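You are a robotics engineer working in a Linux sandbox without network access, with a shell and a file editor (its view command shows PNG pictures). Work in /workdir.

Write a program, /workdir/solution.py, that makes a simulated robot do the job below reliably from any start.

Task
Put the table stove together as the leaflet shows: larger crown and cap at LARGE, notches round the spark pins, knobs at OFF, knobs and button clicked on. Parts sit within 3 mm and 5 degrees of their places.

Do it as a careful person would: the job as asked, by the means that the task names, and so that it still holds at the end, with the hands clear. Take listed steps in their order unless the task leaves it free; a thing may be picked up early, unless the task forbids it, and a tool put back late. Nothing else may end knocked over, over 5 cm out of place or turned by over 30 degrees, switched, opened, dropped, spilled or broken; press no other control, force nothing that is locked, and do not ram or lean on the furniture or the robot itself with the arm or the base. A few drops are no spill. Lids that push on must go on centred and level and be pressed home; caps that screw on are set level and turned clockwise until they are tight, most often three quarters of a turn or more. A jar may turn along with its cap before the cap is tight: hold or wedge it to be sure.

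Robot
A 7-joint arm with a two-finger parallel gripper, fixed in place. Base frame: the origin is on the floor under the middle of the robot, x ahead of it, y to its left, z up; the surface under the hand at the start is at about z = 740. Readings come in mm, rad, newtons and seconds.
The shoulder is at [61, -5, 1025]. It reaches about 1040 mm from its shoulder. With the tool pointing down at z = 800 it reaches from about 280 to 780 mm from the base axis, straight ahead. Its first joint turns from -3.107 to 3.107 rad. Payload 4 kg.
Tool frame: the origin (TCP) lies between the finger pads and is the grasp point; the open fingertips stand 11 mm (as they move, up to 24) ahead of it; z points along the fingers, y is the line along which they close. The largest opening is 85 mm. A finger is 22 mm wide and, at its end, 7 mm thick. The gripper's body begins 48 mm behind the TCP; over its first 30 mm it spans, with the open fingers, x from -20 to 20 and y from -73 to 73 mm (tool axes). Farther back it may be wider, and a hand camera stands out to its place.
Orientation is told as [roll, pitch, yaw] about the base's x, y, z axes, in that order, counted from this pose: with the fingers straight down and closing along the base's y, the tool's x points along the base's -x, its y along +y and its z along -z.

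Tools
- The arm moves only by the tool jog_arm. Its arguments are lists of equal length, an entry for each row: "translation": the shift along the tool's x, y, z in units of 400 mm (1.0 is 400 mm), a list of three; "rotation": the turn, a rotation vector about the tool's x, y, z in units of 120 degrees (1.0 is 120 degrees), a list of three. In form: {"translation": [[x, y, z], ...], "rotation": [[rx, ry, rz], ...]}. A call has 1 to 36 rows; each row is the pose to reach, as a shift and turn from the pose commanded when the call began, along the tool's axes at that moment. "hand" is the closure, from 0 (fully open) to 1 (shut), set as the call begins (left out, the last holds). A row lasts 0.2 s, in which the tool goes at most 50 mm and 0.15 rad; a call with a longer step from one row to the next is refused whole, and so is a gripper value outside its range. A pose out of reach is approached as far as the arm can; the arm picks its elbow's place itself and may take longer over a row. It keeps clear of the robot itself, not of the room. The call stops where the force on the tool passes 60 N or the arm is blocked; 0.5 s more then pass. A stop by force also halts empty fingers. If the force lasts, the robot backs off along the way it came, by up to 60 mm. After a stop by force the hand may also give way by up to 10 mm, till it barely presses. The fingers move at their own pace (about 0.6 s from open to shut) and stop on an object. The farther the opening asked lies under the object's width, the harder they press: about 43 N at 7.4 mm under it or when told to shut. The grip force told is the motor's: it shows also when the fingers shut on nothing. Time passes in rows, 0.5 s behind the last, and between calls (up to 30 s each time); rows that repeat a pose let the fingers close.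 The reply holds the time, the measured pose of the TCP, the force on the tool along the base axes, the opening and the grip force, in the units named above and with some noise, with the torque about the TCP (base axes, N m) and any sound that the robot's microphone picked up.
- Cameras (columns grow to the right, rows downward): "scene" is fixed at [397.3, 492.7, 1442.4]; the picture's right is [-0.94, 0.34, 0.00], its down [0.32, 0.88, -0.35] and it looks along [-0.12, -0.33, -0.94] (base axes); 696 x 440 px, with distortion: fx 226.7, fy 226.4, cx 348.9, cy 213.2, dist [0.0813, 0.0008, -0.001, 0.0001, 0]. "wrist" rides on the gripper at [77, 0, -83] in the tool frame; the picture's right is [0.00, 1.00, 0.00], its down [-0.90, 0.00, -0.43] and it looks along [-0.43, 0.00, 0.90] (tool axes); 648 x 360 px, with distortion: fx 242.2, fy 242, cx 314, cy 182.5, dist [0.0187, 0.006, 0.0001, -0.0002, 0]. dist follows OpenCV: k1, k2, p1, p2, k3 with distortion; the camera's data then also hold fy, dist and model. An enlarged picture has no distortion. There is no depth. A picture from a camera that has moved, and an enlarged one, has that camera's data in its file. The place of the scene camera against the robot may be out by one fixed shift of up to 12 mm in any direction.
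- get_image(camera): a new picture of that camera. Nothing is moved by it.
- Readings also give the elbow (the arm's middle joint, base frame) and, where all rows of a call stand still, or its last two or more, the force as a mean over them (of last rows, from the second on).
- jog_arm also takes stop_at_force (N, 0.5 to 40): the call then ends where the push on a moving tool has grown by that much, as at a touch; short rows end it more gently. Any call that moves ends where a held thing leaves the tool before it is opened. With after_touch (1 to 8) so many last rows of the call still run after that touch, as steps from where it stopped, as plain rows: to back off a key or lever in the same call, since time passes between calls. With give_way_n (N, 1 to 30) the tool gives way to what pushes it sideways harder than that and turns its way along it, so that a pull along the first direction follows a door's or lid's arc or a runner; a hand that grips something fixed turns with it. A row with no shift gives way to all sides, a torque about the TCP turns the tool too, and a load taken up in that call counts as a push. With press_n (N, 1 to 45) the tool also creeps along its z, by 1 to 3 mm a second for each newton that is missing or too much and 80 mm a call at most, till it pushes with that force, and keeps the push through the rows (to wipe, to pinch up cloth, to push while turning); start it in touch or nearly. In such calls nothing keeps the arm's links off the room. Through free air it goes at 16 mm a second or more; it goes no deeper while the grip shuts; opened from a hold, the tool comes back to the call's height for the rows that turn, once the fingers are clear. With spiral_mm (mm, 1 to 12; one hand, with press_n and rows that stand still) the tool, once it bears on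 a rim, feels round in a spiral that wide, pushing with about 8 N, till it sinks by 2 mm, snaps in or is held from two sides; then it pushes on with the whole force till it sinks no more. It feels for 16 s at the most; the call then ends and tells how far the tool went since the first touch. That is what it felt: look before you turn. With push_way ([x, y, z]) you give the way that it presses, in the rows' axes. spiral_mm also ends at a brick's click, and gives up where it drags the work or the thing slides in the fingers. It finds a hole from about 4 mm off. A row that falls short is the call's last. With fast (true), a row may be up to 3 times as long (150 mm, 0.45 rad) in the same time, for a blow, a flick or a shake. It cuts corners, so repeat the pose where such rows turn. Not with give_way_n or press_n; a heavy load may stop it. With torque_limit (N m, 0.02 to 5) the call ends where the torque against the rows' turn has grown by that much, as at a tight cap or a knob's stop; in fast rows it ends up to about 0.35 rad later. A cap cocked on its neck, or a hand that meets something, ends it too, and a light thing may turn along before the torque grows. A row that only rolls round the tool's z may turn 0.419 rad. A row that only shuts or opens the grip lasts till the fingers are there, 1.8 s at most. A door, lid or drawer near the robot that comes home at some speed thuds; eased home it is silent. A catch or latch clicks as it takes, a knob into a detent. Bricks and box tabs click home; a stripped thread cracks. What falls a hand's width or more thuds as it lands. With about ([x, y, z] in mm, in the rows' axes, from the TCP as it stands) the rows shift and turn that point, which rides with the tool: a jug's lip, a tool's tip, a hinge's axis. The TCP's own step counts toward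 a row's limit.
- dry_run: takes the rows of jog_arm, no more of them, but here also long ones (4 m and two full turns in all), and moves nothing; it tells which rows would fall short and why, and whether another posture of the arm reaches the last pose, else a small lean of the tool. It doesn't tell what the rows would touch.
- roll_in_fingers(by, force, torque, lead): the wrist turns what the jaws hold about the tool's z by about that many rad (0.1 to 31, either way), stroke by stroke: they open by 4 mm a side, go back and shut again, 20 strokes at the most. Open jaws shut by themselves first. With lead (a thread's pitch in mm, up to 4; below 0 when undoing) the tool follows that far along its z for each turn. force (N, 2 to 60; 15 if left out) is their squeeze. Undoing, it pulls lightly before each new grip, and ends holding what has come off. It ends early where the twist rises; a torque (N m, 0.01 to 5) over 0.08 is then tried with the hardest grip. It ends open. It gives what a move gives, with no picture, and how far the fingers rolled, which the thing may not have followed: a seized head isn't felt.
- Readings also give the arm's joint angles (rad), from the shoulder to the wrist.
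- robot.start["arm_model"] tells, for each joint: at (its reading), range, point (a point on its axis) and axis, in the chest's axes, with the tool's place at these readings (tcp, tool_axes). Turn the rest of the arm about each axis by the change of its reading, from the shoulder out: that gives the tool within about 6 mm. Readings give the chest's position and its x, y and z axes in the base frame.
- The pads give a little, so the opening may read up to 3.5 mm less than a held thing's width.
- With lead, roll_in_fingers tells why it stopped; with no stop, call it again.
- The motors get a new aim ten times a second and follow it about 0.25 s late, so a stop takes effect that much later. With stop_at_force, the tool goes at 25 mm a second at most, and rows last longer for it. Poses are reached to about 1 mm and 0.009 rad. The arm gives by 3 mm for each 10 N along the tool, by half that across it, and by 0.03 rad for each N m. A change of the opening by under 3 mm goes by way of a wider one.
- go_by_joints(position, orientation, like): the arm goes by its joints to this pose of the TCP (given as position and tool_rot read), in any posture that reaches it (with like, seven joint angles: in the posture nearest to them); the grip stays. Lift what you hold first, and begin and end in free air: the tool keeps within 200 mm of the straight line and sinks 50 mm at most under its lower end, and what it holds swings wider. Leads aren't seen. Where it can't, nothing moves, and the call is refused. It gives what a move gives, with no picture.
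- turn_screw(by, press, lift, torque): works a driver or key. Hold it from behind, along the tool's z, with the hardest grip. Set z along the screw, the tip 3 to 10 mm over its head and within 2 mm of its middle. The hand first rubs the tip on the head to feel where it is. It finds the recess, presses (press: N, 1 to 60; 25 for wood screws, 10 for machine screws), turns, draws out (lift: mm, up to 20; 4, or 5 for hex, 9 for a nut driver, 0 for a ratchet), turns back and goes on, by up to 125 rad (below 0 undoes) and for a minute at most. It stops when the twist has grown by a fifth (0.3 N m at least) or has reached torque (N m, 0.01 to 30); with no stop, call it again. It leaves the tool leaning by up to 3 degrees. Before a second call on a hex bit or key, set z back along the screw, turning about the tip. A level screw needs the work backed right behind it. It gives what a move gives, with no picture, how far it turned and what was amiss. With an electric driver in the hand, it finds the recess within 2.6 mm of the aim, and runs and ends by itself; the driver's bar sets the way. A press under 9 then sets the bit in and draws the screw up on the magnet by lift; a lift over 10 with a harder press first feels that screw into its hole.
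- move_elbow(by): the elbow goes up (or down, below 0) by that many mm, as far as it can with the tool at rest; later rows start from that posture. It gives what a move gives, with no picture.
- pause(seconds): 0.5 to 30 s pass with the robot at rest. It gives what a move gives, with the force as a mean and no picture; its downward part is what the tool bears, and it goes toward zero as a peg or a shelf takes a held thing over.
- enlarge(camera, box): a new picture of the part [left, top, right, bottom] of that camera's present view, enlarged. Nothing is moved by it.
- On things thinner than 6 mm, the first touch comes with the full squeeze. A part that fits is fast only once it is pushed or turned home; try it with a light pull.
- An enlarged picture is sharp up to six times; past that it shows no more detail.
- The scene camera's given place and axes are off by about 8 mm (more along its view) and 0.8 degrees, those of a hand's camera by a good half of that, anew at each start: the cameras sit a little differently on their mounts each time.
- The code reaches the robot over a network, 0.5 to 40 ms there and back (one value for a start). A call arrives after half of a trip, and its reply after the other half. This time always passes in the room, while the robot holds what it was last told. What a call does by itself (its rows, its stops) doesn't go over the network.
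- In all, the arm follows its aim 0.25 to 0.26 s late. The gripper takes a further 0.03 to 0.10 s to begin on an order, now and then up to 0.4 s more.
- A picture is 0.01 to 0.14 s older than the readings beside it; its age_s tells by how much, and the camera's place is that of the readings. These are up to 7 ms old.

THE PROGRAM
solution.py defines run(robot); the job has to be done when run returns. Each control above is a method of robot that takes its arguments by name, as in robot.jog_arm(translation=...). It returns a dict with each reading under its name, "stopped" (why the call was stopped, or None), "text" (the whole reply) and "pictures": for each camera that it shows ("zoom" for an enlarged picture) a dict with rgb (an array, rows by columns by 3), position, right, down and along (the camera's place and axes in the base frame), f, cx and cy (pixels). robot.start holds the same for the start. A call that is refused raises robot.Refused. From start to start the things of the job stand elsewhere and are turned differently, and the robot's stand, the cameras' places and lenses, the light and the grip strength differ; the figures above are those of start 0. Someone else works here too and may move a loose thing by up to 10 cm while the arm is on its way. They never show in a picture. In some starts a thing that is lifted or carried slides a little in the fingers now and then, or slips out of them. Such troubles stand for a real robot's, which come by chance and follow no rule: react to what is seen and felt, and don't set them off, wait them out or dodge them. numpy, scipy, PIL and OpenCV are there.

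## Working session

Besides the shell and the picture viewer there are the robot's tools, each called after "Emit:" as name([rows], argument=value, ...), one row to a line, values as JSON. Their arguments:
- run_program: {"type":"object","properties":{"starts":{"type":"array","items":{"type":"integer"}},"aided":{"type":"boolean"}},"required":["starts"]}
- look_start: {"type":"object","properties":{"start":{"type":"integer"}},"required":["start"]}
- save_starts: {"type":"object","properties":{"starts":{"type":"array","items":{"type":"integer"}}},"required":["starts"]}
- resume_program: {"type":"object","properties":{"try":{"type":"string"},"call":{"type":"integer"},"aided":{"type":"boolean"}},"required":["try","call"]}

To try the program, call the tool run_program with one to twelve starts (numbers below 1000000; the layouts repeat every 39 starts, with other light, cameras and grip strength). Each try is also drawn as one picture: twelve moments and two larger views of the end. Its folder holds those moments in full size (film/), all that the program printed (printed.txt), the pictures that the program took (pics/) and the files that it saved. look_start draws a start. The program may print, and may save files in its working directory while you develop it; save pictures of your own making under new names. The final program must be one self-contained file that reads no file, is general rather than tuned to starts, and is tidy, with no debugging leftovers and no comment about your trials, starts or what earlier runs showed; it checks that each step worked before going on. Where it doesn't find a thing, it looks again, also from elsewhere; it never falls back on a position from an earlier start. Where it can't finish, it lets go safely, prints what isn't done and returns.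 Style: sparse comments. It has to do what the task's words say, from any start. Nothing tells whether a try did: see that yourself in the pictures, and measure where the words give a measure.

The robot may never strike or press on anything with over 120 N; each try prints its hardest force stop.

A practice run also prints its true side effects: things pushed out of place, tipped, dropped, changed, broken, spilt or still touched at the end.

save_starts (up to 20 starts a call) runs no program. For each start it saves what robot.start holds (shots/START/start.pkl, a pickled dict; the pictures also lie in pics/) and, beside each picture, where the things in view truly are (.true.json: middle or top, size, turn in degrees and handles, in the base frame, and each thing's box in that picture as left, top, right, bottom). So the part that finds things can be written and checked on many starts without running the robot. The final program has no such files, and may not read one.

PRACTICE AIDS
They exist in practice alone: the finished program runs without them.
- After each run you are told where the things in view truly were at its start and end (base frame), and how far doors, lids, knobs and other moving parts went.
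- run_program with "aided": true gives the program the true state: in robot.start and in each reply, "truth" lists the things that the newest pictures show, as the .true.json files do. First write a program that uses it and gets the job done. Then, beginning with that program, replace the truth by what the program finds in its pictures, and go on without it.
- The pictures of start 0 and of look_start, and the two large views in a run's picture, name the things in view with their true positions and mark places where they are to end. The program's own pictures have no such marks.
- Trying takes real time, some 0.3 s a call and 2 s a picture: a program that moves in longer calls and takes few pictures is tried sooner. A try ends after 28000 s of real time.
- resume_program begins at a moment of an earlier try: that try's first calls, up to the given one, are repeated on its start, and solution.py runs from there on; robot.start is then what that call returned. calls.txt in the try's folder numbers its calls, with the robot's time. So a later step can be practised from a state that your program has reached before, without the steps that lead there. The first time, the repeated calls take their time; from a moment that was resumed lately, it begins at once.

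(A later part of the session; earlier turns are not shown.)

```bash
cd /workdir; cat src/b_view.py src/c_stove.py
```

```text
# ---------------------------------------------------------------- pictures

# Weights of red, green and blue, and an offset, that make a thing of this colour stand out dark.
GREY, BLACK, RED = (0, 1, 0, 0), (1.4, 0, -0.4, 0), (-1, 1, 0, 140)


def finger_solids(opening):
    """Convex pieces of the two fingers in the tool frame."""
    y, z = opening / 2, fingertip(opening)
    pieces = [np.r_[box((-11, 11), (y, y + 7), (z, z - 38)), box((-8, 8), (y + 14,), (z - 5, z - 38))],
              np.r_[box((-11, 11), (y, y + 14), (z - 36,)), box((-20, 20), (y - 2, y + 32), (z - 42, z - 60))],
              np.r_[box((-20, 20), (y - 2, y + 32), (z - 58,)), box((-20, 20), (0, 73), (-60, -85))]]
    return [piece * [1, side, 1] for piece in pieces for side in (1, -1)]


class View:
    """A picture of the wrist camera, with the camera's pose corrected by its mounting error."""

    def __init__(self, picture, mount, tool, opening):
        self.rgb = np.ascontiguousarray(picture['rgb'])
        self.images = {}
        self.grey = self.image(GREY)
        u, _, v = np.linalg.svd(np.array([picture['right'], picture['down'], picture['along']], float).T)
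        self.given = shift(*picture['position'])
        self.given[:3, :3] = u @ v
        self.focal = np.array([picture['f'], picture.get('fy', picture['f'])])
        self.centre = np.array([picture['cx'], picture['cy']]) - 0.5
        self.distortion = picture.get('dist')
        self.size = np.array(self.grey.shape[::-1])
        self.tool, self.opening = tool, opening
        self.remount(mount)

    def image(self, colour):
        if colour not in self.images:
            mixed = np.maximum(self.rgb @ np.float32(colour[:3]) + colour[3], 0)
            self.images[colour] = cv2.GaussianBlur(mixed, (0, 0), 0.7)
        return self.images[colour]

    def remount(self, mount):
        self.camera = self.given @ step(mount)
        self.eye = self.camera[:3, 3]
        self.clear = np.zeros(self.grey.shape, np.uint8)
        self.clear[2:-2, 2:-2] = 1
        for piece in finger_solids(self.opening):
            self.hide(carry(self.tool, piece + 0.7 * np.sign(piece - piece.mean(0))))

    def hide(self, solid):
        hull = cv2.convexHull(np.clip(self.project(solid), -2e4, 2e4).astype(np.int32))
        cv2.fillConvexPoly(self.clear, hull, 0)

    def project(self, points, camera=None):
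        d = local(self.camera if camera is None else camera, points)
        xy = d[..., :2] / np.maximum(d[..., 2:], 1.0)
        if self.distortion is not None:
            k1, k2, p1, p2 = self.distortion[:4]
            x, y = xy[..., 0], xy[..., 1]
            r2 = np.minimum(x * x + y * y, 4.0)
            grow = 1 + k1 * r2 + k2 * r2 * r2 + 2 * p1 * y + 2 * p2 * x
            xy = np.stack([x * grow + p2 * r2, y * grow + p1 * r2], -1)
        return xy * self.focal + self.centre

    def scale(self, point):
        """Pixels for a millimetre at the point."""
        return self.focal[0] / max(local(self.camera, point)[2], 1.0)

    def pick(self, image, pixels):
        flat = np.clip(pixels, -9, 9e3).astype(np.float32).reshape(-1, pixels.shape[-2], 2)
        return cv2.remap(image, flat, None, cv2.INTER_LINEAR).reshape(pixels.shape[:-1] + image.shape[2:])

    def sees(self, pixels):
        return self.pick(self.clear, pixels) > 0

    def slopes(self, colour, pixels, across, span):
        """The brightness gradient on lines through the pixels; returns it and the offsets."""
        stride = max(0.5, span / 10)
        offsets = np.arange(-round(span / stride) - 2, round(span / stride) + 3) * stride
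        profile = self.pick(self.image(colour), pixels[:, None] + offsets[:, None] * across[:, None])
        return (profile[:, 2:] - profile[:, :-2]) / (2 * stride), offsets[1:-1]


class Plan:
    """A view redrawn as seen from straight above, true to scale at one height."""

    def __init__(self, view, middle, half, grain=1.5, colour=GREY):
        self.view, self.grain = view, grain
        ticks = np.arange(-half, half + grain / 2, grain)
        x, y = np.meshgrid(ticks, ticks)
        self.points = np.stack([x, y, 0 * x], -1) + middle
        pixels = view.project(self.points)
        blur = 0.4 * grain * view.scale(np.asarray(middle))
        self.grey = view.pick(cv2.GaussianBlur(view.image(colour), (0, 0), blur), pixels)
        self.clear = cv2.erode(view.sees(pixels).astype(np.uint8), np.ones((3, 3)))

    def gradient(self):
        """The direction of the brightness gradient as a complex number, fading where it is weak."""
        soft = cv2.GaussianBlur(np.log(self.grey + 25), (0, 0), 1.0)
        field = (np.gradient(soft, axis=1) + 1j * np.gradient(soft, axis=0)) * self.clear
        return field / np.sqrt(np.abs(field) ** 2 + 0.04 ** 2)

    def match(self, field, points, directions):
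        """For each place, how well the field agrees with the directions at the points around it."""
        cells = np.round(points[:, :2] / self.grain).astype(int)
        half = np.abs(cells).max()
        kernel = np.zeros((2 * half + 1, 2 * half + 1), complex)
        np.add.at(kernel, (cells[:, 1] + half, cells[:, 0] + half), directions / len(points))
        return sum(cv2.filter2D(part(field).astype(np.float32), -1, part(kernel).astype(np.float32),
                                borderType=cv2.BORDER_CONSTANT) for part in (np.real, np.imag))

    def peaks(self, score, least, count, apart=12.0):
        size = 2 * int(apart / self.grain) + 1
        tops = np.argwhere((score >= cv2.dilate(score, np.ones((size, size)))) & (score > least))
        return sorted(map(tuple, tops), key=lambda cell: -score[cell])[:count]


class Shape:
    """What a thing looks like: convex solids that stand out dark, and lines drawn on it.

    A line is points, directions across it and a sign: 1 where it gets lighter along these
    directions, 0 where that depends on the light.
    """

    def __init__(self, solids=(), lines=(), colour=GREY):
        self.solids, self.lines, self.colour = list(solids), list(lines), colour
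        self.corners = np.concatenate(self.solids + [line[0] for line in self.lines])

    def edges(self, view, pose):
        """Points on the edges in sight, their pixels, the directions across them and their signs."""
        found = []
        hulls = []
        for solid in self.solids:
            pixels = view.project(carry(pose, solid))
            order = cv2.convexHull(pixels.astype(np.float32), returnPoints=False)[:, 0]
            corners, flat = solid[order], pixels[order]
            sides = np.roll(flat, -1, 0) - flat
            spans = np.maximum(np.linalg.norm(sides, axis=1), 1e-6)
            outward = sides[:, ::-1] * [1, -1] / spans[:, None]
            hulls.append((outward, (outward * flat).sum(1)))
            count = int(np.clip(spans.sum() / 3, 24, 400 / (1 + len(self.solids) // 3)))
            along = np.interp((np.arange(count) + 0.5) / count * spans.sum(),
                              np.r_[0, spans.cumsum()], np.arange(len(spans) + 1))
            i, t = along.astype(int), (along % 1)[:, None]
            found.append([corners[i] * (1 - t) + np.roll(corners, -1, 0)[i] * t, outward[i], np.ones(count)])
        for k, entry in enumerate(found if len(found) > 1 else ()):
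            pixels = view.project(carry(pose, entry[0]))
            bare = np.all([(pixels @ outward.T - offset).max(1) > 1.5
                           for j, (outward, offset) in enumerate(hulls) if j != k], 0)
            found[k] = [column[bare] for column in entry]
        for points, across, sign in self.lines:
            tangent = np.cross([0, 0, 1], across)
            pixels = view.project(carry(pose, np.stack([points, points + 0.1 * tangent, points + 0.1 * across])))
            normal = (pixels[1] - pixels[0])[:, ::-1] * [1, -1]
            normal *= np.sign((normal * (pixels[2] - pixels[0])).sum(1))[:, None]
            normal /= np.maximum(np.linalg.norm(normal, axis=1), 1e-9)[:, None]
            found.append([points, normal, np.full(len(points), sign)])
        points, across, signs = (np.concatenate(column) for column in zip(*found))
        pixels = view.project(carry(pose, points))
        seen = view.sees(pixels + 2 * across) & view.sees(pixels - 2 * across)
        return points[seen], pixels[seen], across[seen], signs[seen], seen.mean()


def ring_line(radius, z, sign, count=48, gap=0.0):
    points = circle(radius, z, count)
    points = points[np.abs(np.arctan2(points[:, 1], points[:, 0])) >= gap]
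    return points, points * [1, 1, 0] / radius, sign


def straight_line(start, end, across, count):
    t = (np.arange(count)[:, None] + 0.5) / count
    return np.array(start) * (1 - t) + np.array(end) * t, np.tile(np.array(across, float), (count, 1)), 1


def edge_offsets(view, colour, pixels, across, signs, span):
    """How far the picture's edges lie from the pixels, and how distinct they are (0 to 1)."""
    slopes, offsets = view.slopes(colour, pixels, across, span)
    slopes = np.where(signs[:, None] == 0, np.abs(slopes), slopes * signs[:, None])
    middle = slopes[:, 1:-1]
    crests = np.where((middle >= slopes[:, :-2]) & (middle >= slopes[:, 2:]), middle, 0)
    i = (crests * (1 - 0.5 * (offsets[1:-1] / offsets[-1]) ** 2)).argmax(1)
    k = np.arange(len(i))
    before, best, after = slopes[k, i], slopes[k, i + 1], slopes[k, i + 2]
    fine = np.clip(0.5 * (before - after) / np.minimum(before - 2 * best + after, -1e-6), -0.5, 0.5)
    return offsets[i + 1] + fine * (offsets[1] - offsets[0]), np.clip((crests[k, i] - 1.5) / 4, 0, 1)


class Fit:
    """The pose at which a shape's edges lie on those in the views.

    slack tells how far the pose may be from the guess, as shifts and turns in the axes, a frame on
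    the shape. Dark outlines look a little larger or smaller than they are, by swell pixels.
    """

    def __init__(self, shape, guess, views, slack, search=4.0, swell=None, axes=np.eye(4)):
        def placed(state):
            return guess @ axes @ step(state) @ np.linalg.inv(axes)

        state = np.zeros(7)
        state[6] = swell or 0.0
        weights = 1 / np.r_[np.maximum(slack, 1e-5), 0.4 if swell is None else 1e-4] ** 2
        prior = state.copy()
        self.score = self.sight = 0.0
        for reach in (1.0, 1.0, 0.6, 0.35, 0.2, 0.0, 0.0):
            self.pose = placed(state)
            normal, pull = np.diag(weights), weights * (prior - state)
            rows, scores, sights = [], [], []
            for view in views:
                points, pixels, across, signs, sight = shape.edges(view, self.pose)
                sights.append(sight)
                if len(points) < 8:
                    continue
                scale = view.scale(self.pose[:3, 3])
                span = max(reach * search * scale, 1.5, 0.5 * scale)
                offsets, distinct = edge_offsets(view, shape.colour, pixels, across, signs, span)
                nudges = np.diag([0.01] * 3 + [1e-4] * 3 + [0])[:6]
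                moved = view.project(np.stack([carry(placed(state + nudge), points) for nudge in nudges]))
                jacobian = np.c_[((moved - pixels) * across).sum(2).T / nudges.diagonal(), signs]
                rows.append((jacobian, offsets - state[6] * signs, distinct, span))
            if not rows:
                self.score = 0.0
                break
            change = np.zeros(7)
            for narrow in (1.2, 0.8, 0.55, 0.55):
                a, b, scores = normal.copy(), pull.copy(), []
                for jacobian, offsets, distinct, span in rows:
                    miss = offsets - jacobian @ change
                    trust = distinct * np.clip(1 - (miss / (narrow * span)) ** 2, 0, 1) ** 2
                    scores.append(np.mean(distinct * (np.abs(miss) < 0.45 * span)))
                    trust *= min(1.0, 60 / len(trust)) / (0.25 * span) ** 2
                    a += jacobian.T @ (jacobian * trust[:, None])
                    b += jacobian.T @ (offsets * trust)
                change = np.linalg.solve(a, b)
            state += change
            self.scores, self.score, self.sight = scores, float(np.mean(scores)), max(sights)
        self.pose, self.swell, self.change = placed(state), state[6], state[:6]


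class Eye:
    """The wrist camera."""
    RAY = 0.17      # the line of sight that is used, off the tool's z: clear of the fingers

    def __init__(self, arm):
        self.arm = arm
        self.mount = np.zeros(6)
        picture = arm.robot.get_image(camera='wrist')['pictures']['wrist']
        self.wide = View(picture, self.mount, arm.pose, arm.opening)
        self.in_tool = np.linalg.inv(arm.pose) @ self.wide.given

    def picture(self, points=None, margin=10.0):
        """A new picture, enlarged around the points if there are any."""
        if points is None:
            picture = self.arm.robot.get_image(camera='wrist')['pictures']['wrist']
        else:
            camera = self.arm.pose @ self.in_tool @ step(self.mount)
            pixels = self.wide.project(points, camera)
            border = margin * self.wide.focal[0] / length(points.mean(0) - camera[:3, 3])
            size = np.clip(np.ptp(pixels, axis=0) + 2 * border, self.wide.size / 6, self.wide.size)
            corner = np.clip((pixels.min(0) + pixels.max(0) - size) / 2, 0, self.wide.size - size)
            frame = [int(value) for value in np.r_[corner, corner + size]]
            picture = self.arm.robot.enlarge(camera='wrist', box=frame)['pictures']['zoom']
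        given = View(picture, self.mount, self.arm.pose, self.arm.opening).given
        return View(picture, self.mount, given @ np.linalg.inv(self.in_tool), self.arm.opening)

    def viewpoints(self, target, distance, facing=None, slant=0.0):
        """Tool poses in reach that show the target, as nearly at this slant as can be."""
        facing = azimuth(target) if facing is None else facing
        for extra in sorted(np.arange(-0.8, 0.81, 0.08), key=abs):
            tool = turn(z=facing) @ DOWN @ turn(y=self.RAY + slant + extra)
            ray = np.array([-math.sin(self.RAY), 0, math.cos(self.RAY)])
            tool[:3, 3] = target - carry(tool, CAMERA + distance * ray)
            if reachable(tool):
                yield tool


# ---------------------------------------------------------------- the stove

STOVE_HEIGHT = 54.6
FOOT_RINGS = box((-191, -29, 29, 191), (-61, 101), (0,))
RING = Shape([np.r_[circle(9.5, 0), circle(9.5, 4)]])
BURNER_X, BURNER_Y, CONTROL_Y = 110.0, 20.0, -107.0


def ring_places(view, middle):
    """Where the view shows something like the black rings for the supports' feet."""
    plan = Plan(view, middle + [0, 0, 2], 520)
    outer, inner = circle(10, 0), circle(5.5, 0)
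    outward = np.exp(1j * np.arctan2(outer[:, 1], outer[:, 0]))
    field = plan.gradient()
    score = np.minimum(plan.match(field, outer, outward), plan.match(field, inner, -outward))
    return np.array([plan.points[cell] - [0, 0, 2] for cell in plan.peaks(score, 0.45, 24)]).reshape(-1, 3)


def stove_from_rings(places):
    """The stove's pose that explains most places, at least five, and these places by their rings."""
    best, most = (None, []), 4.0
    for a, b in itertools.permutations(places, 2):
        for i, j in itertools.combinations(FOOT_RINGS, 2):
            scale = length(b - a) / length(j - i)
            if length(j - i) < 100 or abs(scale - 1) > 0.08:
                continue
            facing = math.atan2(*(b - a)[1::-1]) - math.atan2(*(j - i)[1::-1])
            pose = shift(*(a + b) / 2) @ turn(z=facing) @ shift(*-scale * (i + j) / 2)
            misses = np.linalg.norm(carry(pose, scale * FOOT_RINGS)[:, None] - places, axis=2)
            count = np.sum((misses.min(1) < 8) * (1 - misses.min(1) / 100))
            if count > most and pose[:2, 1] @ (pose[:2, 3] - SHOULDER[:2]) > 0:
                pairs = [(ring, places[row.argmin()]) for ring, row in zip(FOOT_RINGS, misses) if row.min() < 8]
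                best, most = (pose, pairs), count
    return best


def ring_sightings(view, pairs):
    """For each ring that shows near its place: the view, its middle on the stove and its pixel."""
    fits = [(ring, Fit(RING, shift(*place), [view], [4, 4, 0, 0, 0, 0], 3.5)) for ring, place in pairs]
    return [(view, ring + [0, 0, 2], view.project(carry(fit.pose, [0, 0, 2])))
            for ring, fit in fits if fit.score > 0.85 and fit.sight > 0.95]


def calibrate(views, stove):
    """The camera's mounting error and the stove's pose from the rings in the views, or None."""
    def placed(x):
        return stove @ shift(*x[6:9]) @ turn(z=x[9])

    def misses(x):
        mount, pose = step(x), placed(x)
        return np.concatenate([view.project(carry(pose, point), view.given @ mount) - pixel
                               for view, point, pixel in sightings])

    x = np.zeros(10)
    matches = [stove_from_rings(ring_places(view, stove[:3, 3]))[1] for view in views]
    for _ in range(2):
        sightings = [entry for view, pairs in zip(views, matches) for entry in ring_sightings(view, pairs)]
        if len(sightings) < 18:
            return None
        x = least_squares(misses, x, loss='soft_l1', f_scale=0.3, x_scale=[1] * 3 + [0.003] * 3 + [1] * 3 + [0.003]).x
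        for view in views:
            view.remount(x[:6])
        matches = [list(zip(FOOT_RINGS, carry(placed(x), FOOT_RINGS)))] * len(views)
    return (x[:6], placed(x)) if np.median(np.abs(misses(x))) < 0.3 else None


def large_side(views, stove):
    """The side of the stove, -1 or 1, on which the burner has the wider bore."""
    def fit(side, radius):
        burner = stove @ shift(side * BURNER_X, BURNER_Y)
        return Fit(Shape(lines=[ring_line(radius, 16, 0)]), burner, views, [0.3, 0.3, 0, 0, 0, 0], 1.0).score
    return max((-1, 1), key=lambda side: fit(side, 15.5) + fit(-side, 11.5))
```

```bash
cd /workdir; cat src/d_parts.py src/e_world.py
```

```text
# ---------------------------------------------------------------- the parts

def lathe(*profile, count=72):
    return np.concatenate([circle(radius, z, count) for radius, z in profile])


def quarters(points):
    return [carry(turn(z=k * math.pi / 2), points) for k in range(4)]


def polar(radii, degrees, z):
    return np.array([[r * math.cos(a), r * math.sin(a), z] for r in radii for a in np.radians(degrees)])


def joined(lines):
    return tuple(np.concatenate([line[k] for line in lines]) for k in (0, 1)) + (lines[0][2],)


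def turned_line(line, angle):
    return carry(turn(z=angle), line[0]), carry(turn(z=angle), line[1]), line[2]


class Part:
    """A part at a pose: one that was seen there, or the seat where one belongs."""

    def __init__(self, kind, pose, score=0.0):
        self.kind, self.pose, self.score = kind, pose, score

    @property
    def place(self):
        return self.pose[:3, 3]

    def apart(self, pose):
        return length((self.pose - pose)[:2, 3])

    def corners(self):
        return carry(self.pose, self.kind.shape.corners)


class Hold:
    """A way to grip a part: the tool in the part's frame, with the fingertips' middle at a point."""

    def __init__(self, width, point, facing=0.0, tilt=0.0, roll=0.0, cost=0.0):
        self.width, self.cost = width, cost + 12 * abs(tilt)
        self.axes = shift(*point) @ turn(z=facing)
        self.tool = self.axes @ DOWN @ turn(y=tilt) @ turn(x=roll) @ shift(z=-fingertip(width))


def holds_across(width, low, facings, tilts, lowest=1.5, cost=0.0):
    """Holds through a part's axis, with the tips that low and their corners no lower than lowest."""
    return [Hold(width, (0, 0, max(low, lowest + 11 * abs(math.sin(tilt)))), facing, tilt, cost=cost)
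            for facing in facings for tilt in tilts]


ALL_ROUND = np.radians(np.arange(0, 360, 10))
TILTS = (0.0, 0.15, -0.15, 0.3, -0.3, 0.45, -0.45, 0.6, -0.6, 0.75)


class Kind:
    """A kind of part. Its outline finds it from afar, its shape measures it from near."""
    period = 0.0            # the turn after which it looks the same; 0 if round
    contrast = 1.6          # how much lighter than its dark points its light points are at least
    grain = 1.5
    clicks = False
    perch = 0.0             # how high over the tray it is kept
    sway = 0.01             # how far it may roll between the fingers

    def turns(self):
        return np.arange(0, 6.28, self.period) if self.period else ALL_ROUND

    def blocks(self, pose):
        return [Block(pose, self.radius, self.height)]

    def tone(self, view, pose):
        light, dark = (view.project(carry(pose, points)) for points in (self.light, self.dark))
        light, dark = (view.pick(view.grey, pixels)[view.sees(pixels)] for pixels in (light, dark))
        return (np.median(light) + 10) / (np.median(dark) + 10) if len(light) and len(dark) else 0.0

    def turned_as_seen(self, view, pose):
        return pose

    def guesses(self, view, middle, half, count):
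        """Poses near the middle, at its height, where the view shows something like the outline."""
        level = self.outline[0][0, 2]
        plan = Plan(view, middle + [0, 0, level], half, self.grain, self.shape.colour)
        field = plan.gradient()
        angles = np.arange(0, self.period, 0.06) if self.period < math.pi and self.period else [0.0]
        scores = []
        for angle in angles:
            points, across, sign = turned_line(self.outline, angle)
            directions = across[:, 0] + 1j * across[:, 1]
            scores.append(plan.match(field, points, directions * sign) if sign else
                          plan.match(field ** 2 / (np.abs(field) + 1e-6), points, directions ** 2))
        return [shift(*plan.points[cell] - [0, 0, level]) @ turn(z=angles[np.argmax([s[cell] for s in scores])])
                for cell in plan.peaks(np.max(scores, 0), 0.25, count)]

    def hints(self, view, middle, half):
        """The places in a wide view that are worth a closer look."""
        fits = [self.recognise(view, guess) for guess in self.guesses(view, middle + [0, 0, self.perch], half, 5)]
        return [Part(self, fit.pose, fit.score) for fit in fits if fit.score > 0.55 and fit.sight > 0.7]

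    def recognise(self, view, guess, search=4.0):
        """The fit of this kind near the guess in one view, with its score 0 if it looks wrong."""
        fit = Fit(self.rough, guess, [view], [4, 4, 1.5, 0.03, 0.03, 0.06], search)
        if fit.score > 0.3:
            fit = Fit(self.shape, self.turned_as_seen(view, fit.pose), [view], [1, 1, 2, 0.05, 0.05, 0.05], 1.5)
        if fit.sight < 0.5 or self.tone(view, fit.pose) < self.contrast:
            fit.score = 0.0
        return fit


class Pan(Kind):
    name, radius, height, sway = 'drip pan', 57.0, 14.0, 0.1
    shape = rough = Shape([lathe((53.3, 0), (56.9, 13.7))], [ring_line(28.8, 0.7, -1, 96)], BLACK)
    outline = ring_line(56.9, 13, 1, 96)
    dark, light = lathe((37, 2), (46, 2), count=12), lathe((8, 0), (18, 0), count=8)
    holds = [Hold(5, (0, 52.9 * side, 6 + 6 * abs(tilt)), 0, tilt, -0.19 * side)
             for side in (1, -1) for tilt in TILTS[:7]]

    def blocks(self, pose):
        return [Block(pose, 57, 13.7, wall=6), Block(pose, 54, 2)]


class Crown(Kind):
    period, height, contrast = 2 * math.pi, 20.0, 1.15
    SLOTS = np.arange(30, 331, 15)

    def __init__(self, size, radius):
        self.name, self.radius = f'{size} crown', radius
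        sides = [straight_line((radius - 3.3, 0.75 * s, 20), (radius - 0.5, 0.75 * s, 20), (0, s, 0), 3) for s in (1, -1)]
        slots = sides + [straight_line((radius - 4, -0.3, 20), (radius - 4, 0.3, 20), (-1, 0, 0), 1)]
        recess = ring_line(17, 20, 1, 24)
        self.outline = joined([ring_line(radius, 20, -1, 64), (recess[0], -recess[1])])
        self.rough = Shape(lines=[ring_line(radius, 20, 0, 64), ring_line(16, 20, 0, 32)])
        self.shape = Shape(lines=[joined([turned_line(line, a) for a in np.radians(self.SLOTS) for line in slots]),
                                  ring_line(radius, 20, 0, 72, gap=0.3), ring_line(16.5, 20, 0, 36)])
        self.dark, self.light = polar([radius - 2], self.SLOTS, 20), polar([radius - 2], self.SLOTS + 7.5, 20)
        facings = [facing for facing in ALL_ROUND if abs(math.cos(facing)) > 0.6]
        self.holds = (holds_across(2 * radius - 1.5, 9.5, facings, TILTS, 3)
                      + holds_across(2 * radius - 1.5, 13.5, facings, TILTS[:3], 12, cost=6))

    def hints(self, view, middle, half):
        fits = [Fit(self.rough, guess, [view], [4, 4, 1.5, 0.03, 0.03, 0], 4) for guess in self.guesses(view, middle, half, 3)]
        return [Part(self, fit.pose, 0.8 * fit.score) for fit in fits if fit.score > 0.6 and fit.sight > 0.7]

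    def turned_as_seen(self, view, pose):
        pixels = view.project(carry(pose, polar(self.radius - np.arange(1.2, 3.3), np.arange(360), 20)))
        ring = np.log(view.pick(view.grey, pixels).reshape(-1, 360).mean(0) + 10)
        slot = np.minimum(np.roll(ring, 6), np.roll(ring, -6)) - ring
        slot = np.clip(slot, 0, np.percentile(slot, 85))
        votes = sum(np.roll(slot, -angle) for angle in self.SLOTS)
        return pose @ turn(z=math.radians(np.argmax(votes + np.roll(votes, 1) + np.roll(votes, -1))))


class Cap(Kind):
    height = 11.2

    def __init__(self, size, radius):
        self.name, self.radius = f'{size} cap', radius
        self.shape = self.rough = Shape([lathe((radius, 4.5), (radius, 10.2), (radius - 1, 11.2))], colour=BLACK)
        self.outline = ring_line(radius, 9, 1, 64)
        self.dark, self.light = lathe((8, 11), (20, 11), count=12), circle(radius + 9, 8, 24)
        self.holds = holds_across(2 * radius - 0.6, 4.5, [0], TILTS[:7], 2.5)


class Support(Kind):
    name, radius, height, period, grain = 'pan support', 120.0, 46.1, math.pi / 2, 2.5
    shape = rough = Shape(quarters(box((77.3, 84.7), (-84, 84), (14.6, 23.1)))
                          + quarters(box((37.5, 84.5), (-2.7, 2.7), (38.8, 46.1)))
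                          + quarters(box((77.3, 84.5), (-2.7, 2.7), (23.1, 38.8)))
                          + quarters(lathe((4.7, 0), (4.7, 15), count=12) + [81, 81, 0]), colour=BLACK)
    outline = joined([turned_line(straight_line((81 + 5 * s, -75, 19), (81 + 5 * s, 75, 19), (s, 0, 0), 30), a)
                      for s in (1, -1) for a in np.arange(4) * math.pi / 2])
    dark = np.concatenate(quarters(box((81,), (-60, -30, 30, 60), (19,))))
    light = np.concatenate(quarters(box((64, 98), (-45, 45), (19,))))
    holds = [Hold(48, (0, 61 * side, 38.5 + 4 * abs(tilt)), 0, tilt) for side in (1, -1) for tilt in TILTS[:9]]

    def blocks(self, pose):
        return [Block(pose, 85.5, 23.1, 4, 8.5)] + [Block(pose @ turn(z=angle) @ shift(61), (23.5, 3), 46.1)
                                                    for angle in self.turns()]


class Bezel(Kind):
    name, radius, height, contrast, perch = 'knob bezel', 20.3, 4.8, 0.0, 6.0
    outline = joined([ring_line(20.25, 4.8, 0, 72), ring_line(7.3, 4.8, 0, 32)])
    shape = rough = Shape(lines=[ring_line(20.25, 4.8, 0, 96), ring_line(7.55, 4.8, 0, 36)])
    dark = light = circle(14, 4.8, 8)
    holds = holds_across(40.5, 1.0, [0], TILTS[:3], 0.8)


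class Knob(Kind):
    name, radius, height, period, clicks = 'knob', 16.5, 25.0, 2 * math.pi, True
    rough = Shape([lathe((16.5, 0), (16.5, 13.4), (15.5, 14.4))], colour=BLACK)
    shape = Shape(rough.solids + [box((-15.2, 15.2), (-3.5, 3.5), (14, 24.6))],
                  [joined([straight_line((3.6, 1.35 * s, 25.2), (14, 1.35 * s, 25.2), (0, -s, 0), 20) for s in (1, -1)]
                          + [straight_line((x, -1, 25.2), (x, 1, 25.2), (s, 0, 0), 4) for x, s in ((2.95, 1), (14.6, -1))])], BLACK)
    outline = ring_line(16.5, 12, 1, 48)
    dark, light = polar([10], range(60, 301, 30), 14), polar(range(5, 14, 2), [0], 25)
    holds = (holds_across(8.5, 15.5, [0, math.pi], TILTS[:5], 15.3)
             + holds_across(32.2, 5, ALL_ROUND, TILTS[:5], 3, cost=15))

    def turned_as_seen(self, view, pose):
        def tones(degrees):
            points = polar(range(5, 14, 2), np.arange(0, 360, 2) + degrees, 25)
            return view.pick(view.grey, view.project(carry(pose, points))).reshape(-1, 180)
        mark = np.median(tones(0) - np.maximum(tones(25), tones(-25)), 0)
        return pose @ turn(z=math.radians(2 * np.argmax(sum(np.roll(mark, k) for k in range(-3, 4)))))


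class Button(Kind):
    name, radius, height, contrast, clicks = 'spark button', 9.0, 13.6, 1.9, True
    shape = rough = Shape([lathe((9, 0), (9, 12.3), (7.7, 13.6))], colour=RED)
    outline = ring_line(9, 10, 1, 32)
    holds = holds_across(18, 3, [0], TILTS[:5]) + [Hold(18, (x, 0, 3), cost=5) for x in (-5, 5)]

    def tone(self, view, pose):
        colours = view.pick(view.rgb, view.project(carry(pose, lathe((4, 13.6), (8.2, 12), count=12)))) + 10.0
        return np.percentile(colours[:, 0] / colours[:, 1:].max(1), 70)


PAN, SUPPORT, BEZEL, KNOB, BUTTON = Pan(), Support(), Bezel(), Knob(), Button()
CROWNS = {'large': Crown('large', 29.0), 'small': Crown('small', 25.0)}
CAPS = {'large': Cap('large', 30.0), 'small': Cap('small', 26.0)}
KINDS = [PAN, *CROWNS.values(), *CAPS.values(), SUPPORT, BEZEL, KNOB, BUTTON]


# ---------------------------------------------------------------- the table and what stands on it

TRAY_FLOOR, TRAY_RIM = 3.7, 11.0
TRAY_EDGE = joined([straight_line((150 * s, -150, 9), (150 * s, 150, 9), (s, 0, 0), 12) for s in (1, -1)]
                   + [straight_line((-125, 175 * s, 9), (125, 175 * s, 9), (0, s, 0), 12) for s in (1, -1)])
LEAFLET_EDGE = joined([straight_line((210 * s, -96, 0), (210 * s, y, z), (s, 0, 0), 10)
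                       for s in (1, -1) for y, z in ((38, 265), (50, 0))]
                      + [straight_line((-210, -96, 0), (210, -96, 0), (0, -1, 0), 16)])


def find_sheet(views, frame, edge, around, within):
    """The pose of a pale tray or leaflet, by its edge against the wood. Searches x, y and turn."""
    points, outward, _ = edge
    colours = [cv2.GaussianBlur(np.log(view.rgb + np.float32(12)), (0, 0), 0.8) for view in views]
    best, within = np.array(around, float), np.array(within, float)
    for pace, band in ((7.0, 8.0), (2.0, 3.5), (0.7, 2.0)):
        paces = np.array([pace, pace, pace / 250])
        ticks = [b + np.arange(-w, w + 1e-6, p) for b, w, p in zip(best, within, paces)]
        places = box(ticks[0], ticks[1], [0])
        scores = np.zeros((len(ticks[2]), len(places)))
        for row, angle in zip(scores, ticks[2]):
            sides = carry(turn(z=angle), np.stack([points + band * outward, points - band * outward]))
            for view, colour in zip(views, colours):
                pixels = view.project(carry(frame, sides[:, None] + places[:, None]))
                brown = view.pick(colour[..., 0] - colour[..., 2], pixels)
                row += (np.clip(brown[0] - brown[1], -0.4, 0.4) * view.sees(pixels).all(0)).sum(1)
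        k, i = np.unravel_index(scores.argmax(), scores.shape)
        best, within = np.r_[places[i, :2], ticks[2][k]], 1.5 * paces
    return frame @ shift(*best[:2]) @ turn(z=best[2]) if scores.max() > 4 else None


def seats_on(stove, side):
    """The seats in the leaflet's order; side is that of the large burner."""
    pairs = (('large', side), ('small', -side))

    def at(x, y, z, facing=0.0):
        return stove @ shift(x, y, z) @ turn(z=facing)

    seats = [Part(PAN, at(x * BURNER_X, BURNER_Y, 0)) for _, x in pairs]
    seats += [Part(CROWNS[size], at(x * BURNER_X, BURNER_Y, 8.3, -math.pi / 2)) for size, x in pairs]
    seats += [Part(CAPS[size], at(x * BURNER_X, BURNER_Y, 24)) for size, x in pairs]
    seats += [Part(SUPPORT, at(x * BURNER_X, BURNER_Y, 0)) for _, x in pairs]
    seats += [Part(BEZEL, at(x * BURNER_X, CONTROL_Y, 0)) for _, x in pairs]
    seats += [Part(KNOB, at(x * BURNER_X, CONTROL_Y, 5, math.pi / 2)) for _, x in pairs]
    return seats + [Part(BUTTON, at(0, CONTROL_Y, 3))]


class Move:
    """How a part is taken: the hold, the opening around it, and the tool where it lies and where it goes."""

    def __init__(self, cost, hold, opening, source, target):
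        self.cost, self.hold, self.opening, self.source, self.target = cost, hold, opening, source, target


class World:
    """What is known to stand where, and how the hand gets on among it."""

    def __init__(self, stove, side):
        self.stove, self.table = stove, raised(stove, -STOVE_HEIGHT)
        self.seats = seats_on(stove, side)
        self.trays, self.leaflet = [], self.table @ shift(0, 320)
        self.loose, self.filled = [], []

    def wanted(self):
        return [kind for kind in KINDS if any(seat.kind is kind and seat not in self.filled for seat in self.seats)]

    def on_table(self, place):
        x, y, _ = np.abs(local(self.stove, place) + [0, 10, 0])
        return x > 220 or y > 130

    def update(self, seen):
        """Takes in the parts of one view. A new one stands for an unseen one of its kind nearby."""
        for part in seen:
            if part not in self.loose:
                same = [old for old in self.loose if old.kind is part.kind and old not in seen]
                stale = min(same, key=lambda old: old.apart(part.pose), default=None)
                if stale and stale.apart(part.pose) < 130:
                    self.loose.remove(stale)
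                self.loose.append(part)

    def blocks(self, without=None):
        stove = self.stove
        blocks = [Block(self.table, 2000, 0, 0), Block(stove @ shift(0, -10), (221, 131), 0, 2),
                  Block(stove @ shift(145, 120), (8, 22), -10), Block(shift(*SHOULDER), 70, 100)]
        blocks += [Block(stove @ shift(x, CONTROL_Y), 4, 16.5) for x in (-BURNER_X, 0, BURNER_X)]
        for x in (-BURNER_X, BURNER_X):
            burner = stove @ shift(x, BURNER_Y)
            blocks += [Block(burner, 28, 4), Block(burner, 19, 16), Block(burner @ shift(0, -24), 2.5, 26)]
        for tray in self.trays:
            blocks += [Block(tray, (151, 176), TRAY_RIM, 16, 7), Block(tray, (150, 175), TRAY_FLOOR, 16)]
        blocks += [Block(self.leaflet @ shift(0, y / 2), (216, 102 - y / 2), min(2 * y + 34, 270), 0)
                   for y in range(0, 134, 17)]
        return blocks + [block for part in self.loose + self.filled if part is not without
                         for block in part.kind.blocks(part.pose)]

    def gaps(self, tools, points, without=None):
        """For each pose, the gaps between its points and each obstacle nearby."""
        tools = np.asarray(tools)
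        points = points @ tools[:, :3, :3].transpose(0, 2, 1) + tools[:, None, :3, 3]
        middle = tools[:, :3, 3].mean(0)
        reach = np.linalg.norm(points[..., :2] - middle[:2], axis=2).max() + 30
        return np.array([block.gap(points).min(1) for block in self.blocks(without)
                         if block.gap(middle * [1, 1, 0]) < reach]).T

    def best_tool(self, pose, turns, hold, opening, without=None):
        """The cost and the pose of the tool that best holds a part there, turned by one of the turns."""
        tools = [pose @ turn(z=angle) @ hold.tool for angle in turns]
        tools = [tool for tool in tools if tool[2, 2] < -0.5 and reachable(tool) and reachable(raised(tool, 50))]
        if not tools:
            return math.inf, None
        gaps = self.gaps(tools, hand_points(hold.width, opening), without)
        costs = np.where(gaps < 0.5, math.inf, np.maximum(0, 10 - gaps) ** 2 / 4).sum(1)
        costs += [abs(posture(tool)[6]) + 12 * (1 + tool[2, 2]) for tool in tools]
        return costs.min(), tools[costs.argmin()]

    def plan(self, part, goal, turns):
        """The best move of the part to the goal, turned there by one of the turns, or None."""
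        best = Move(math.inf, None, None, None, None)
        for hold in sorted(part.kind.holds, key=lambda hold: hold.cost):
            for spare, extra in ((12, 0), (7, 6)):
                if hold.cost + extra < best.cost:
                    opening = hold.width + spare
                    here, source = self.best_tool(part.pose, part.kind.turns(), hold, opening, part)
                    if hold.cost + extra + here < best.cost:
                        there, target = self.best_tool(goal, turns, hold, opening, part)
                        if hold.cost + extra + here + there < best.cost:
                            best = Move(hold.cost + extra + here + there, hold, opening, source, target)
        return best if best.hold else None

    def free_spot(self, part):
        """A level place on a tray, well within reach, with the most room around it."""
        spots = [tray @ shift(x, y, TRAY_FLOOR) for tray in self.trays
                 for x in range(-120, 121, 15) for y in range(-150, 151, 15)]
        spots = [spot for spot in spots if 330 < length((spot[:3, 3] - SHOULDER)[:2]) < 640]
        if not spots:
            return None
        places = np.array([spot[:3, 3] for spot in spots])
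        room = np.min([block.gap(places + [0, 0, -1]) for block in self.blocks(part)
                       if block.pose[2, 3] + block.top > places[0, 2] + 1], 0)
        return spots[room.argmax()] if room.max() > 0.75 * part.kind.radius + 10 else None
```

```bash
cd /workdir; cat src/f_job.py src/x_dev.py
```

```text
# ---------------------------------------------------------------- finding things

TABLE_HEIGHT = 740.0
CRUISE = 66.0           # height over the stove's plate that clears everything on it


class Scout:
    """Moves about over the table and keeps the world up to date."""
    STOVE_VIEWS = ((0, 40, 0, 0.1), (-130, 20, 1.57, 0), (-100, 20, 1.57, 0.6), (-110, 50, 0, -0.3),
                   (110, 50, 0, 0.45), (100, 20, -1.57, 0.6), (130, 20, -1.57, 0))
    TABLE_VIEWS = ((420, 130), (400, -120), (0, -170), (-400, -120), (-420, 130))

    def __init__(self, arm):
        self.arm, self.eye = arm, Eye(arm)
        self.world = None

    def find_stove(self):
        """Finds the stove, calibrates the camera on it and returns the views."""
        for distance, bearing in itertools.product((380, 460), (0.45, 0.0, 0.9, -0.5)):
            middle = SHOULDER * [1, 1, 0] + carry(turn(z=bearing), [470, 0, TABLE_HEIGHT + STOVE_HEIGHT])
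            self.arm.settle(next(self.eye.viewpoints(middle, distance)))
            stove = stove_from_rings(ring_places(self.eye.picture(), middle))[0]
            if stove is None:
                continue
            views = []
            for x, y, facing, slant in self.STOVE_VIEWS:
                for tool in self.eye.viewpoints(carry(stove, [x, y, 0]), 280, heading(stove) + math.pi / 2 + facing, slant):
                    self.arm.sweep([tool])
                    views.append(self.eye.picture())
                    break
            found = calibrate(views, stove)
            if found:
                self.eye.mount, stove = found
                self.world = World(stove, large_side(views, stove))
                return views
        raise Trouble('the stove was not found')

    def get_bearings(self):
        stove_views, views = self.find_stove(), []
        world = self.world
        for x, y in self.TABLE_VIEWS:
            self.arm.sweep([next(self.eye.viewpoints(carry(world.table, [x, y, 0]), 350))])
            views.append(self.eye.picture())
            self.scan(views[-1])
        trays = [find_sheet(views, world.table, TRAY_EDGE, (x, 0, 0), (63, 84, 0.112)) for x in (-400, 400)]
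        world.trays = [tray for tray in trays if tray is not None]
        leaflet = find_sheet(stove_views + views, world.table, LEAFLET_EDGE, (0, 320, 0), (140, 98, 0.196))
        if leaflet is not None:
            world.leaflet = leaflet

    def travel(self, goal, cargo=None):
        """Goes to the goal over everything, and round the front of the leaflet if need be."""
        stove = self.world.stove
        points = hand_points(self.arm.opening, self.arm.opening)
        if cargo is not None:
            points = np.r_[points, cargo]

        def aloft(tool):
            return raised(tool, max(0, stove[2, 3] + CRUISE - carry(tool, points)[:, 2].min()))

        def in_front(tool):
            return shift(*-stove[:3, 1] * max(0, local(stove, tool[:3, 3])[1] - 20)) @ tool

        up, down = aloft(self.arm.aim), aloft(goal)
        rows = [row for row in self.arm.route([up, down]) if row[2, 3] > min(up[2, 3], down[2, 3]) - 1]
        detour = [in_front(up), in_front(down)] if self.world.gaps(rows, points).min() < 15 else []
        self.arm.sweep([up, *detour, down, goal])

    def look_at(self, target, distance, slant=0.0, aside=0.0):
        hand = hand_points(self.arm.opening, self.arm.opening)
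        for extra, more in itertools.product((0, 60), (0, 0.6, -0.6, 1.2, -1.2)):
            for tool in self.eye.viewpoints(target, distance + extra, azimuth(target) + aside + more, slant):
                if self.world.gaps([tool], hand).min() > 25:
                    self.travel(tool)
                    return
        raise Trouble('there is no room to look')

    def examine(self, part):
        """Looks at the part enlarged; returns what was found at its place, if anything."""
        view = self.eye.picture(part.corners())
        fit = part.kind.recognise(view, part.pose)
        if fit.score > 0.56:
            found = Part(part.kind, fit.pose, fit.score)
            found.view = view
            return found

    def scan(self, view):
        """Adds the loose parts that the view shows to the world, and forgets where they lay before."""
        world = self.world
        middle = np.r_[view.eye[:2], world.table[2, 3] + 2.5]
        hints = [hint for kind in world.wanted() for hint in kind.hints(view, middle, 300)
                 if world.on_table(hint.place)]
        seen = []
        for hint in sorted(hints, key=lambda hint: -hint.score):
            known = [part for part in world.loose if part.kind is hint.kind and part.apart(hint.pose) < 8]
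            if known:
                seen += known
            elif not any(part.apart(hint.pose) < 0.6 * part.kind.radius for part in seen if part.kind is not SUPPORT):
                found = self.examine(hint)
                if found:
                    seen.append(found)
        world.update(seen)

    def survey(self, aside=0.0):
        for x, y in self.TABLE_VIEWS:
            self.look_at(carry(self.world.table, [x, y, 0]), 350, aside=aside)
            self.scan(self.eye.picture())

    def locate(self, seat):
        """A fresh, close sighting of a loose part for the seat."""
        world = self.world
        for aside in (0.0, 0.7, -0.7):
            while parts := [part for part in world.loose if part.kind is seat.kind]:
                part = min(parts, key=lambda part: part.apart(seat.pose))
                self.look_at(part.place, 200 + part.kind.radius, aside=aside)
                found = self.examine(part)
                world.loose.remove(part)
                if found:
                    world.loose.append(found)
                    return found
                self.scan(self.eye.picture())
            self.survey(aside)
        raise Trouble(f'no {seat.kind.name} was found')


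# ---------------------------------------------------------------- handling

HOVER = 34.0


class Load:
    """A part in the fingers."""

    def __init__(self, kind, move):
        self.kind, self.hold, self.opening = kind, move.hold, move.opening
        self.in_tool = np.linalg.inv(move.hold.tool)
        self.swell = None


class Fitter:
    def __init__(self, robot):
        self.arm = Arm(robot)
        self.scout = Scout(self.arm)
        self.eye = self.scout.eye
        self.load = None

    @property
    def world(self):
        return self.scout.world

    def rise(self, height):
        self.arm.line(within_reach(raised(self.arm.aim, height)), pace=15)

    def measure_load(self, slack, search):
        load = self.load
        view = self.eye.picture(carry(self.arm.pose @ load.in_tool, load.kind.shape.corners), 6)
        return Fit(load.kind.shape, view.tool @ load.in_tool, [view], slack, search, load.swell, load.hold.axes), view

    def pick(self, part, move):
        arm, kind = self.arm, part.kind
        arm.grip(move.opening)
        self.scout.travel(raised(move.source, 50))
        views = [part.view, self.eye.picture(part.corners())]
        fit = Fit(kind.shape, part.pose, views, [2, 2, 4, 0.05, 0.05, 0.05 * bool(kind.period)], 2.5)
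        if min(fit.scores) < 0.4:
            raise Trouble(f'the {kind.name} has moved')
        grasp = np.linalg.inv(part.pose) @ move.source
        part.pose = fit.pose if lean(fit.pose) > 1.3 / kind.radius else shift(*fit.pose[:3, 3]) @ turn(z=heading(fit.pose))
        tool = part.pose @ grasp
        arm.line(raised(tool, 45), rest=1)
        arm.line(tool, pace=5, stop_at_force=4)
        if arm.pose[2, 3] > tool[2, 3] + 2.5:
            raise Trouble(f'something is in the way at the {kind.name}')
        self.load = Load(kind, move)
        self.load.in_tool = np.linalg.inv(arm.pose) @ part.pose
        self.measure_load([1, 1, 0.5, 0.01, 0.01, 0.01], 2)
        arm.grip(0)
        if abs(arm.opening - move.hold.width) > 2.5:
            raise Trouble(f'the {kind.name} is not between the fingers')
        fit, view = self.measure_load([2, 2, 0.7, kind.sway, 0.01, 0.03 * bool(kind.period)], 3)
        self.load.in_tool, self.load.swell = np.linalg.inv(view.tool) @ fit.pose, fit.swell
        self.world.loose.remove(part)

    def check_load(self):
        load, kind = self.load, self.load.kind
        if self.arm.opening < load.hold.width - 3:
            raise Trouble(f'the {kind.name} slipped out of the fingers')
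        fit, view = self.measure_load([3, 0.3, 3, kind.sway, 0.06, 0.02 * bool(kind.period)], 4)
        load.in_tool = np.linalg.inv(view.tool) @ fit.pose

    def put(self, goal, seat):
        arm, load = self.arm, self.load
        self.rise(30)
        self.scout.travel(raised(goal, HOVER) @ np.linalg.inv(load.in_tool), carry(load.in_tool, load.kind.shape.corners))
        self.check_load()
        tool = goal @ np.linalg.inv(load.in_tool)
        arm.line(raised(tool, HOVER - 4), rest=1)
        arm.line(raised(tool, -2.5), pace=3, stop_at_force=6)
        log('down', load.kind.name, difference(goal, arm.pose @ load.in_tool), bool(arm.stopped), arm.force)
        down = local(arm.aim, arm.aim[:3, 3] - [0, 0, 1]).tolist()
        if seat and arm.pose[2, 3] > tool[2, 3] + 2 or seat and load.kind.clicks:
            if arm.pose[2, 3] > tool[2, 3] + 4:
                arm.follow([arm.aim] * 4, press_n=12, push_way=down, spiral_mm=3)
                log('spiral', difference(goal, arm.pose @ load.in_tool), bool(arm.stopped), arm.force, arm.sounds)
            if load.kind.clicks:
                arm.follow([arm.aim] * 8, press_n=22, push_way=down)
                log('press', difference(goal, arm.pose @ load.in_tool), bool(arm.stopped), arm.force, arm.sounds)
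            arm.follow([arm.aim] * 8, press_n=3, push_way=down)
            log('ease', difference(goal, arm.pose @ load.in_tool), bool(arm.stopped), arm.force, arm.sounds)
        self.let_go()

    def let_go(self):
        if self.load:
            self.arm.grip(self.load.opening)
            self.load = None
        self.rise(45)

    def fill(self, seat):
        world = self.world
        part = self.scout.locate(seat)
        move = world.plan(part, seat.pose, seat.kind.turns())
        if move is None or move.cost > 45:
            spot = world.free_spot(part)
            relay = None if spot is None else world.plan(part, spot, ALL_ROUND)
            if relay and (move is None or relay.cost + 25 < move.cost):
                self.pick(part, relay)
                goal = relay.target @ np.linalg.inv(relay.hold.tool)
                self.put(goal, None)
                world.loose.append(Part(part.kind, goal))
                return
        if move is None:
            raise Trouble(f'the {part.kind.name} is out of reach')
        self.pick(part, move)
        goal = move.target @ np.linalg.inv(move.hold.tool)
        self.put(goal, seat)
        view = self.eye.picture(seat.corners())
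        fit = Fit(seat.kind.shape, goal, [view], [3, 3, 0.5, 0.02, 0.02, 0.1 * bool(seat.kind.period)], 3)
        world.filled.append(seat)

    def work(self):
        self.scout.get_bearings()
        for seat in self.world.seats:
            for _ in range(5):
                try:
                    self.fill(seat)
                except Trouble as trouble:
                    print(trouble)
                    self.let_go()
                if seat in self.world.filled:
                    break
            else:
                return


def run(robot):
    Fitter(robot).work()

import sys, os, time, pickle
np.set_printoptions(precision=2, suppress=True, linewidth=200)
CALLS = [0]; TRUTH = []; LOG = open('log.txt', 'w'); _print = print; SHOTS = []
def log(*a): _print(*a, file=LOG, flush=True)
def print(*a): _print(*a); log('>>>', *a)
def six(d): return np.r_[d[:3], np.degrees(d[3:6])].round(1)
def log_calls(robot):
    def hook(name, fn):
        def g(**kw):
            CALLS[0] += 1
            r = fn(**kw)
            if 'truth' in r: TRUTH[:] = r['truth']
            if name in ('get_image', 'enlarge'): return r
            a = {k: (len(v) if k == 'translation' else v) for k, v in kw.items() if k not in ('rotation', 'like', 'orientation', 'position', 'push_way')}
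            log(' ', CALLS[0], name[:3], a, *[np.array(r[k]) for k in ('position', 'joint angles', 'contact_force', 'opening', 'grip_force', 'heard') if k in r], (r.get('stopped') or '')[:60],
                  *[l[:200] for l in r['text'].split('\n') if 'reach' in l or 'short' in l or 'touch' in l or 'spiral' in l or 'sank' in l])
            return r
        return g
    for name in ('jog_arm', 'get_image', 'enlarge', 'go_by_joints', 'move_elbow', 'pause', 'dry_run'):
        setattr(robot, name, hook(name, getattr(robot, name)))
def overlay(v, shape, pose, label):
    im = v.rgb[..., ::-1].copy()
    e = v.clear != cv2.erode(v.clear, np.ones((2, 2))); im[e] = (255, 120, 0)
    for u in shape.edges(v, pose)[1]: cv2.circle(im, tuple((u * 16).astype(int).tolist()), 9, (0, 255, 0), -1, cv2.LINE_AA, 4)
    cv2.putText(im, label, (4, 16), 0, 0.55, (0, 255, 255), 1); return im
_Fit = Fit
class Fit(_Fit):
    def __init__(self, shape, guess, views, *a, **k):
        super().__init__(shape, guess, views, *a, **k)
        f = sys._getframe(1); names = []
        while f and len(names) < 5: names.append(f.f_code.co_name); f = f.f_back
        if 'hints' in names or 'ring_sightings' in names or 'large_side' in names: return
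        kind = next((q for q in KINDS if q.shape is shape), None)
        if kind is None or (names[0] == 'recognise' and shape is kind.rough and a[0][0] > 3): return
        who = '<'.join(n for n in names[:3] if n[0] != '<')
        t = min((t for t in TRUTH if 'size' in t and t['name'].split()[-1] == kind.name.split()[-1]), key=lambda t: length(self.pose[:3, 3] - t['centre']), default=None)
        tr = '' if t is None else f"TRUE d={np.r_[(carry(self.pose,[0,0,kind.height/2]) - t['centre'])].round(1)} yaw {math.degrees(wrap(heading(self.pose) - math.radians(t['yaw'] + 90 * (kind is KNOB)), kind.period or 1e-6)):.0f} tilt {t['tilt']}"
        log(CALLS[0], who, kind.name, f'score {self.score:.2f} sight {self.sight:.2f} swell {self.swell:.1f}', six(self.change), self.pose[:3, 3].round(1), f'lean {math.degrees(lean(self.pose)):.1f}', tr)
        cv2.imwrite(f'f{CALLS[0]:04d}_{names[0]}.jpg', overlay(views[-1], shape, self.pose, f'{CALLS[0]} {who} {self.score:.2f}'))
_run = run
def run(robot):
    log_calls(robot)
    _run(robot)
    log('cpu', time.process_time(), 'calls', CALLS[0])
```

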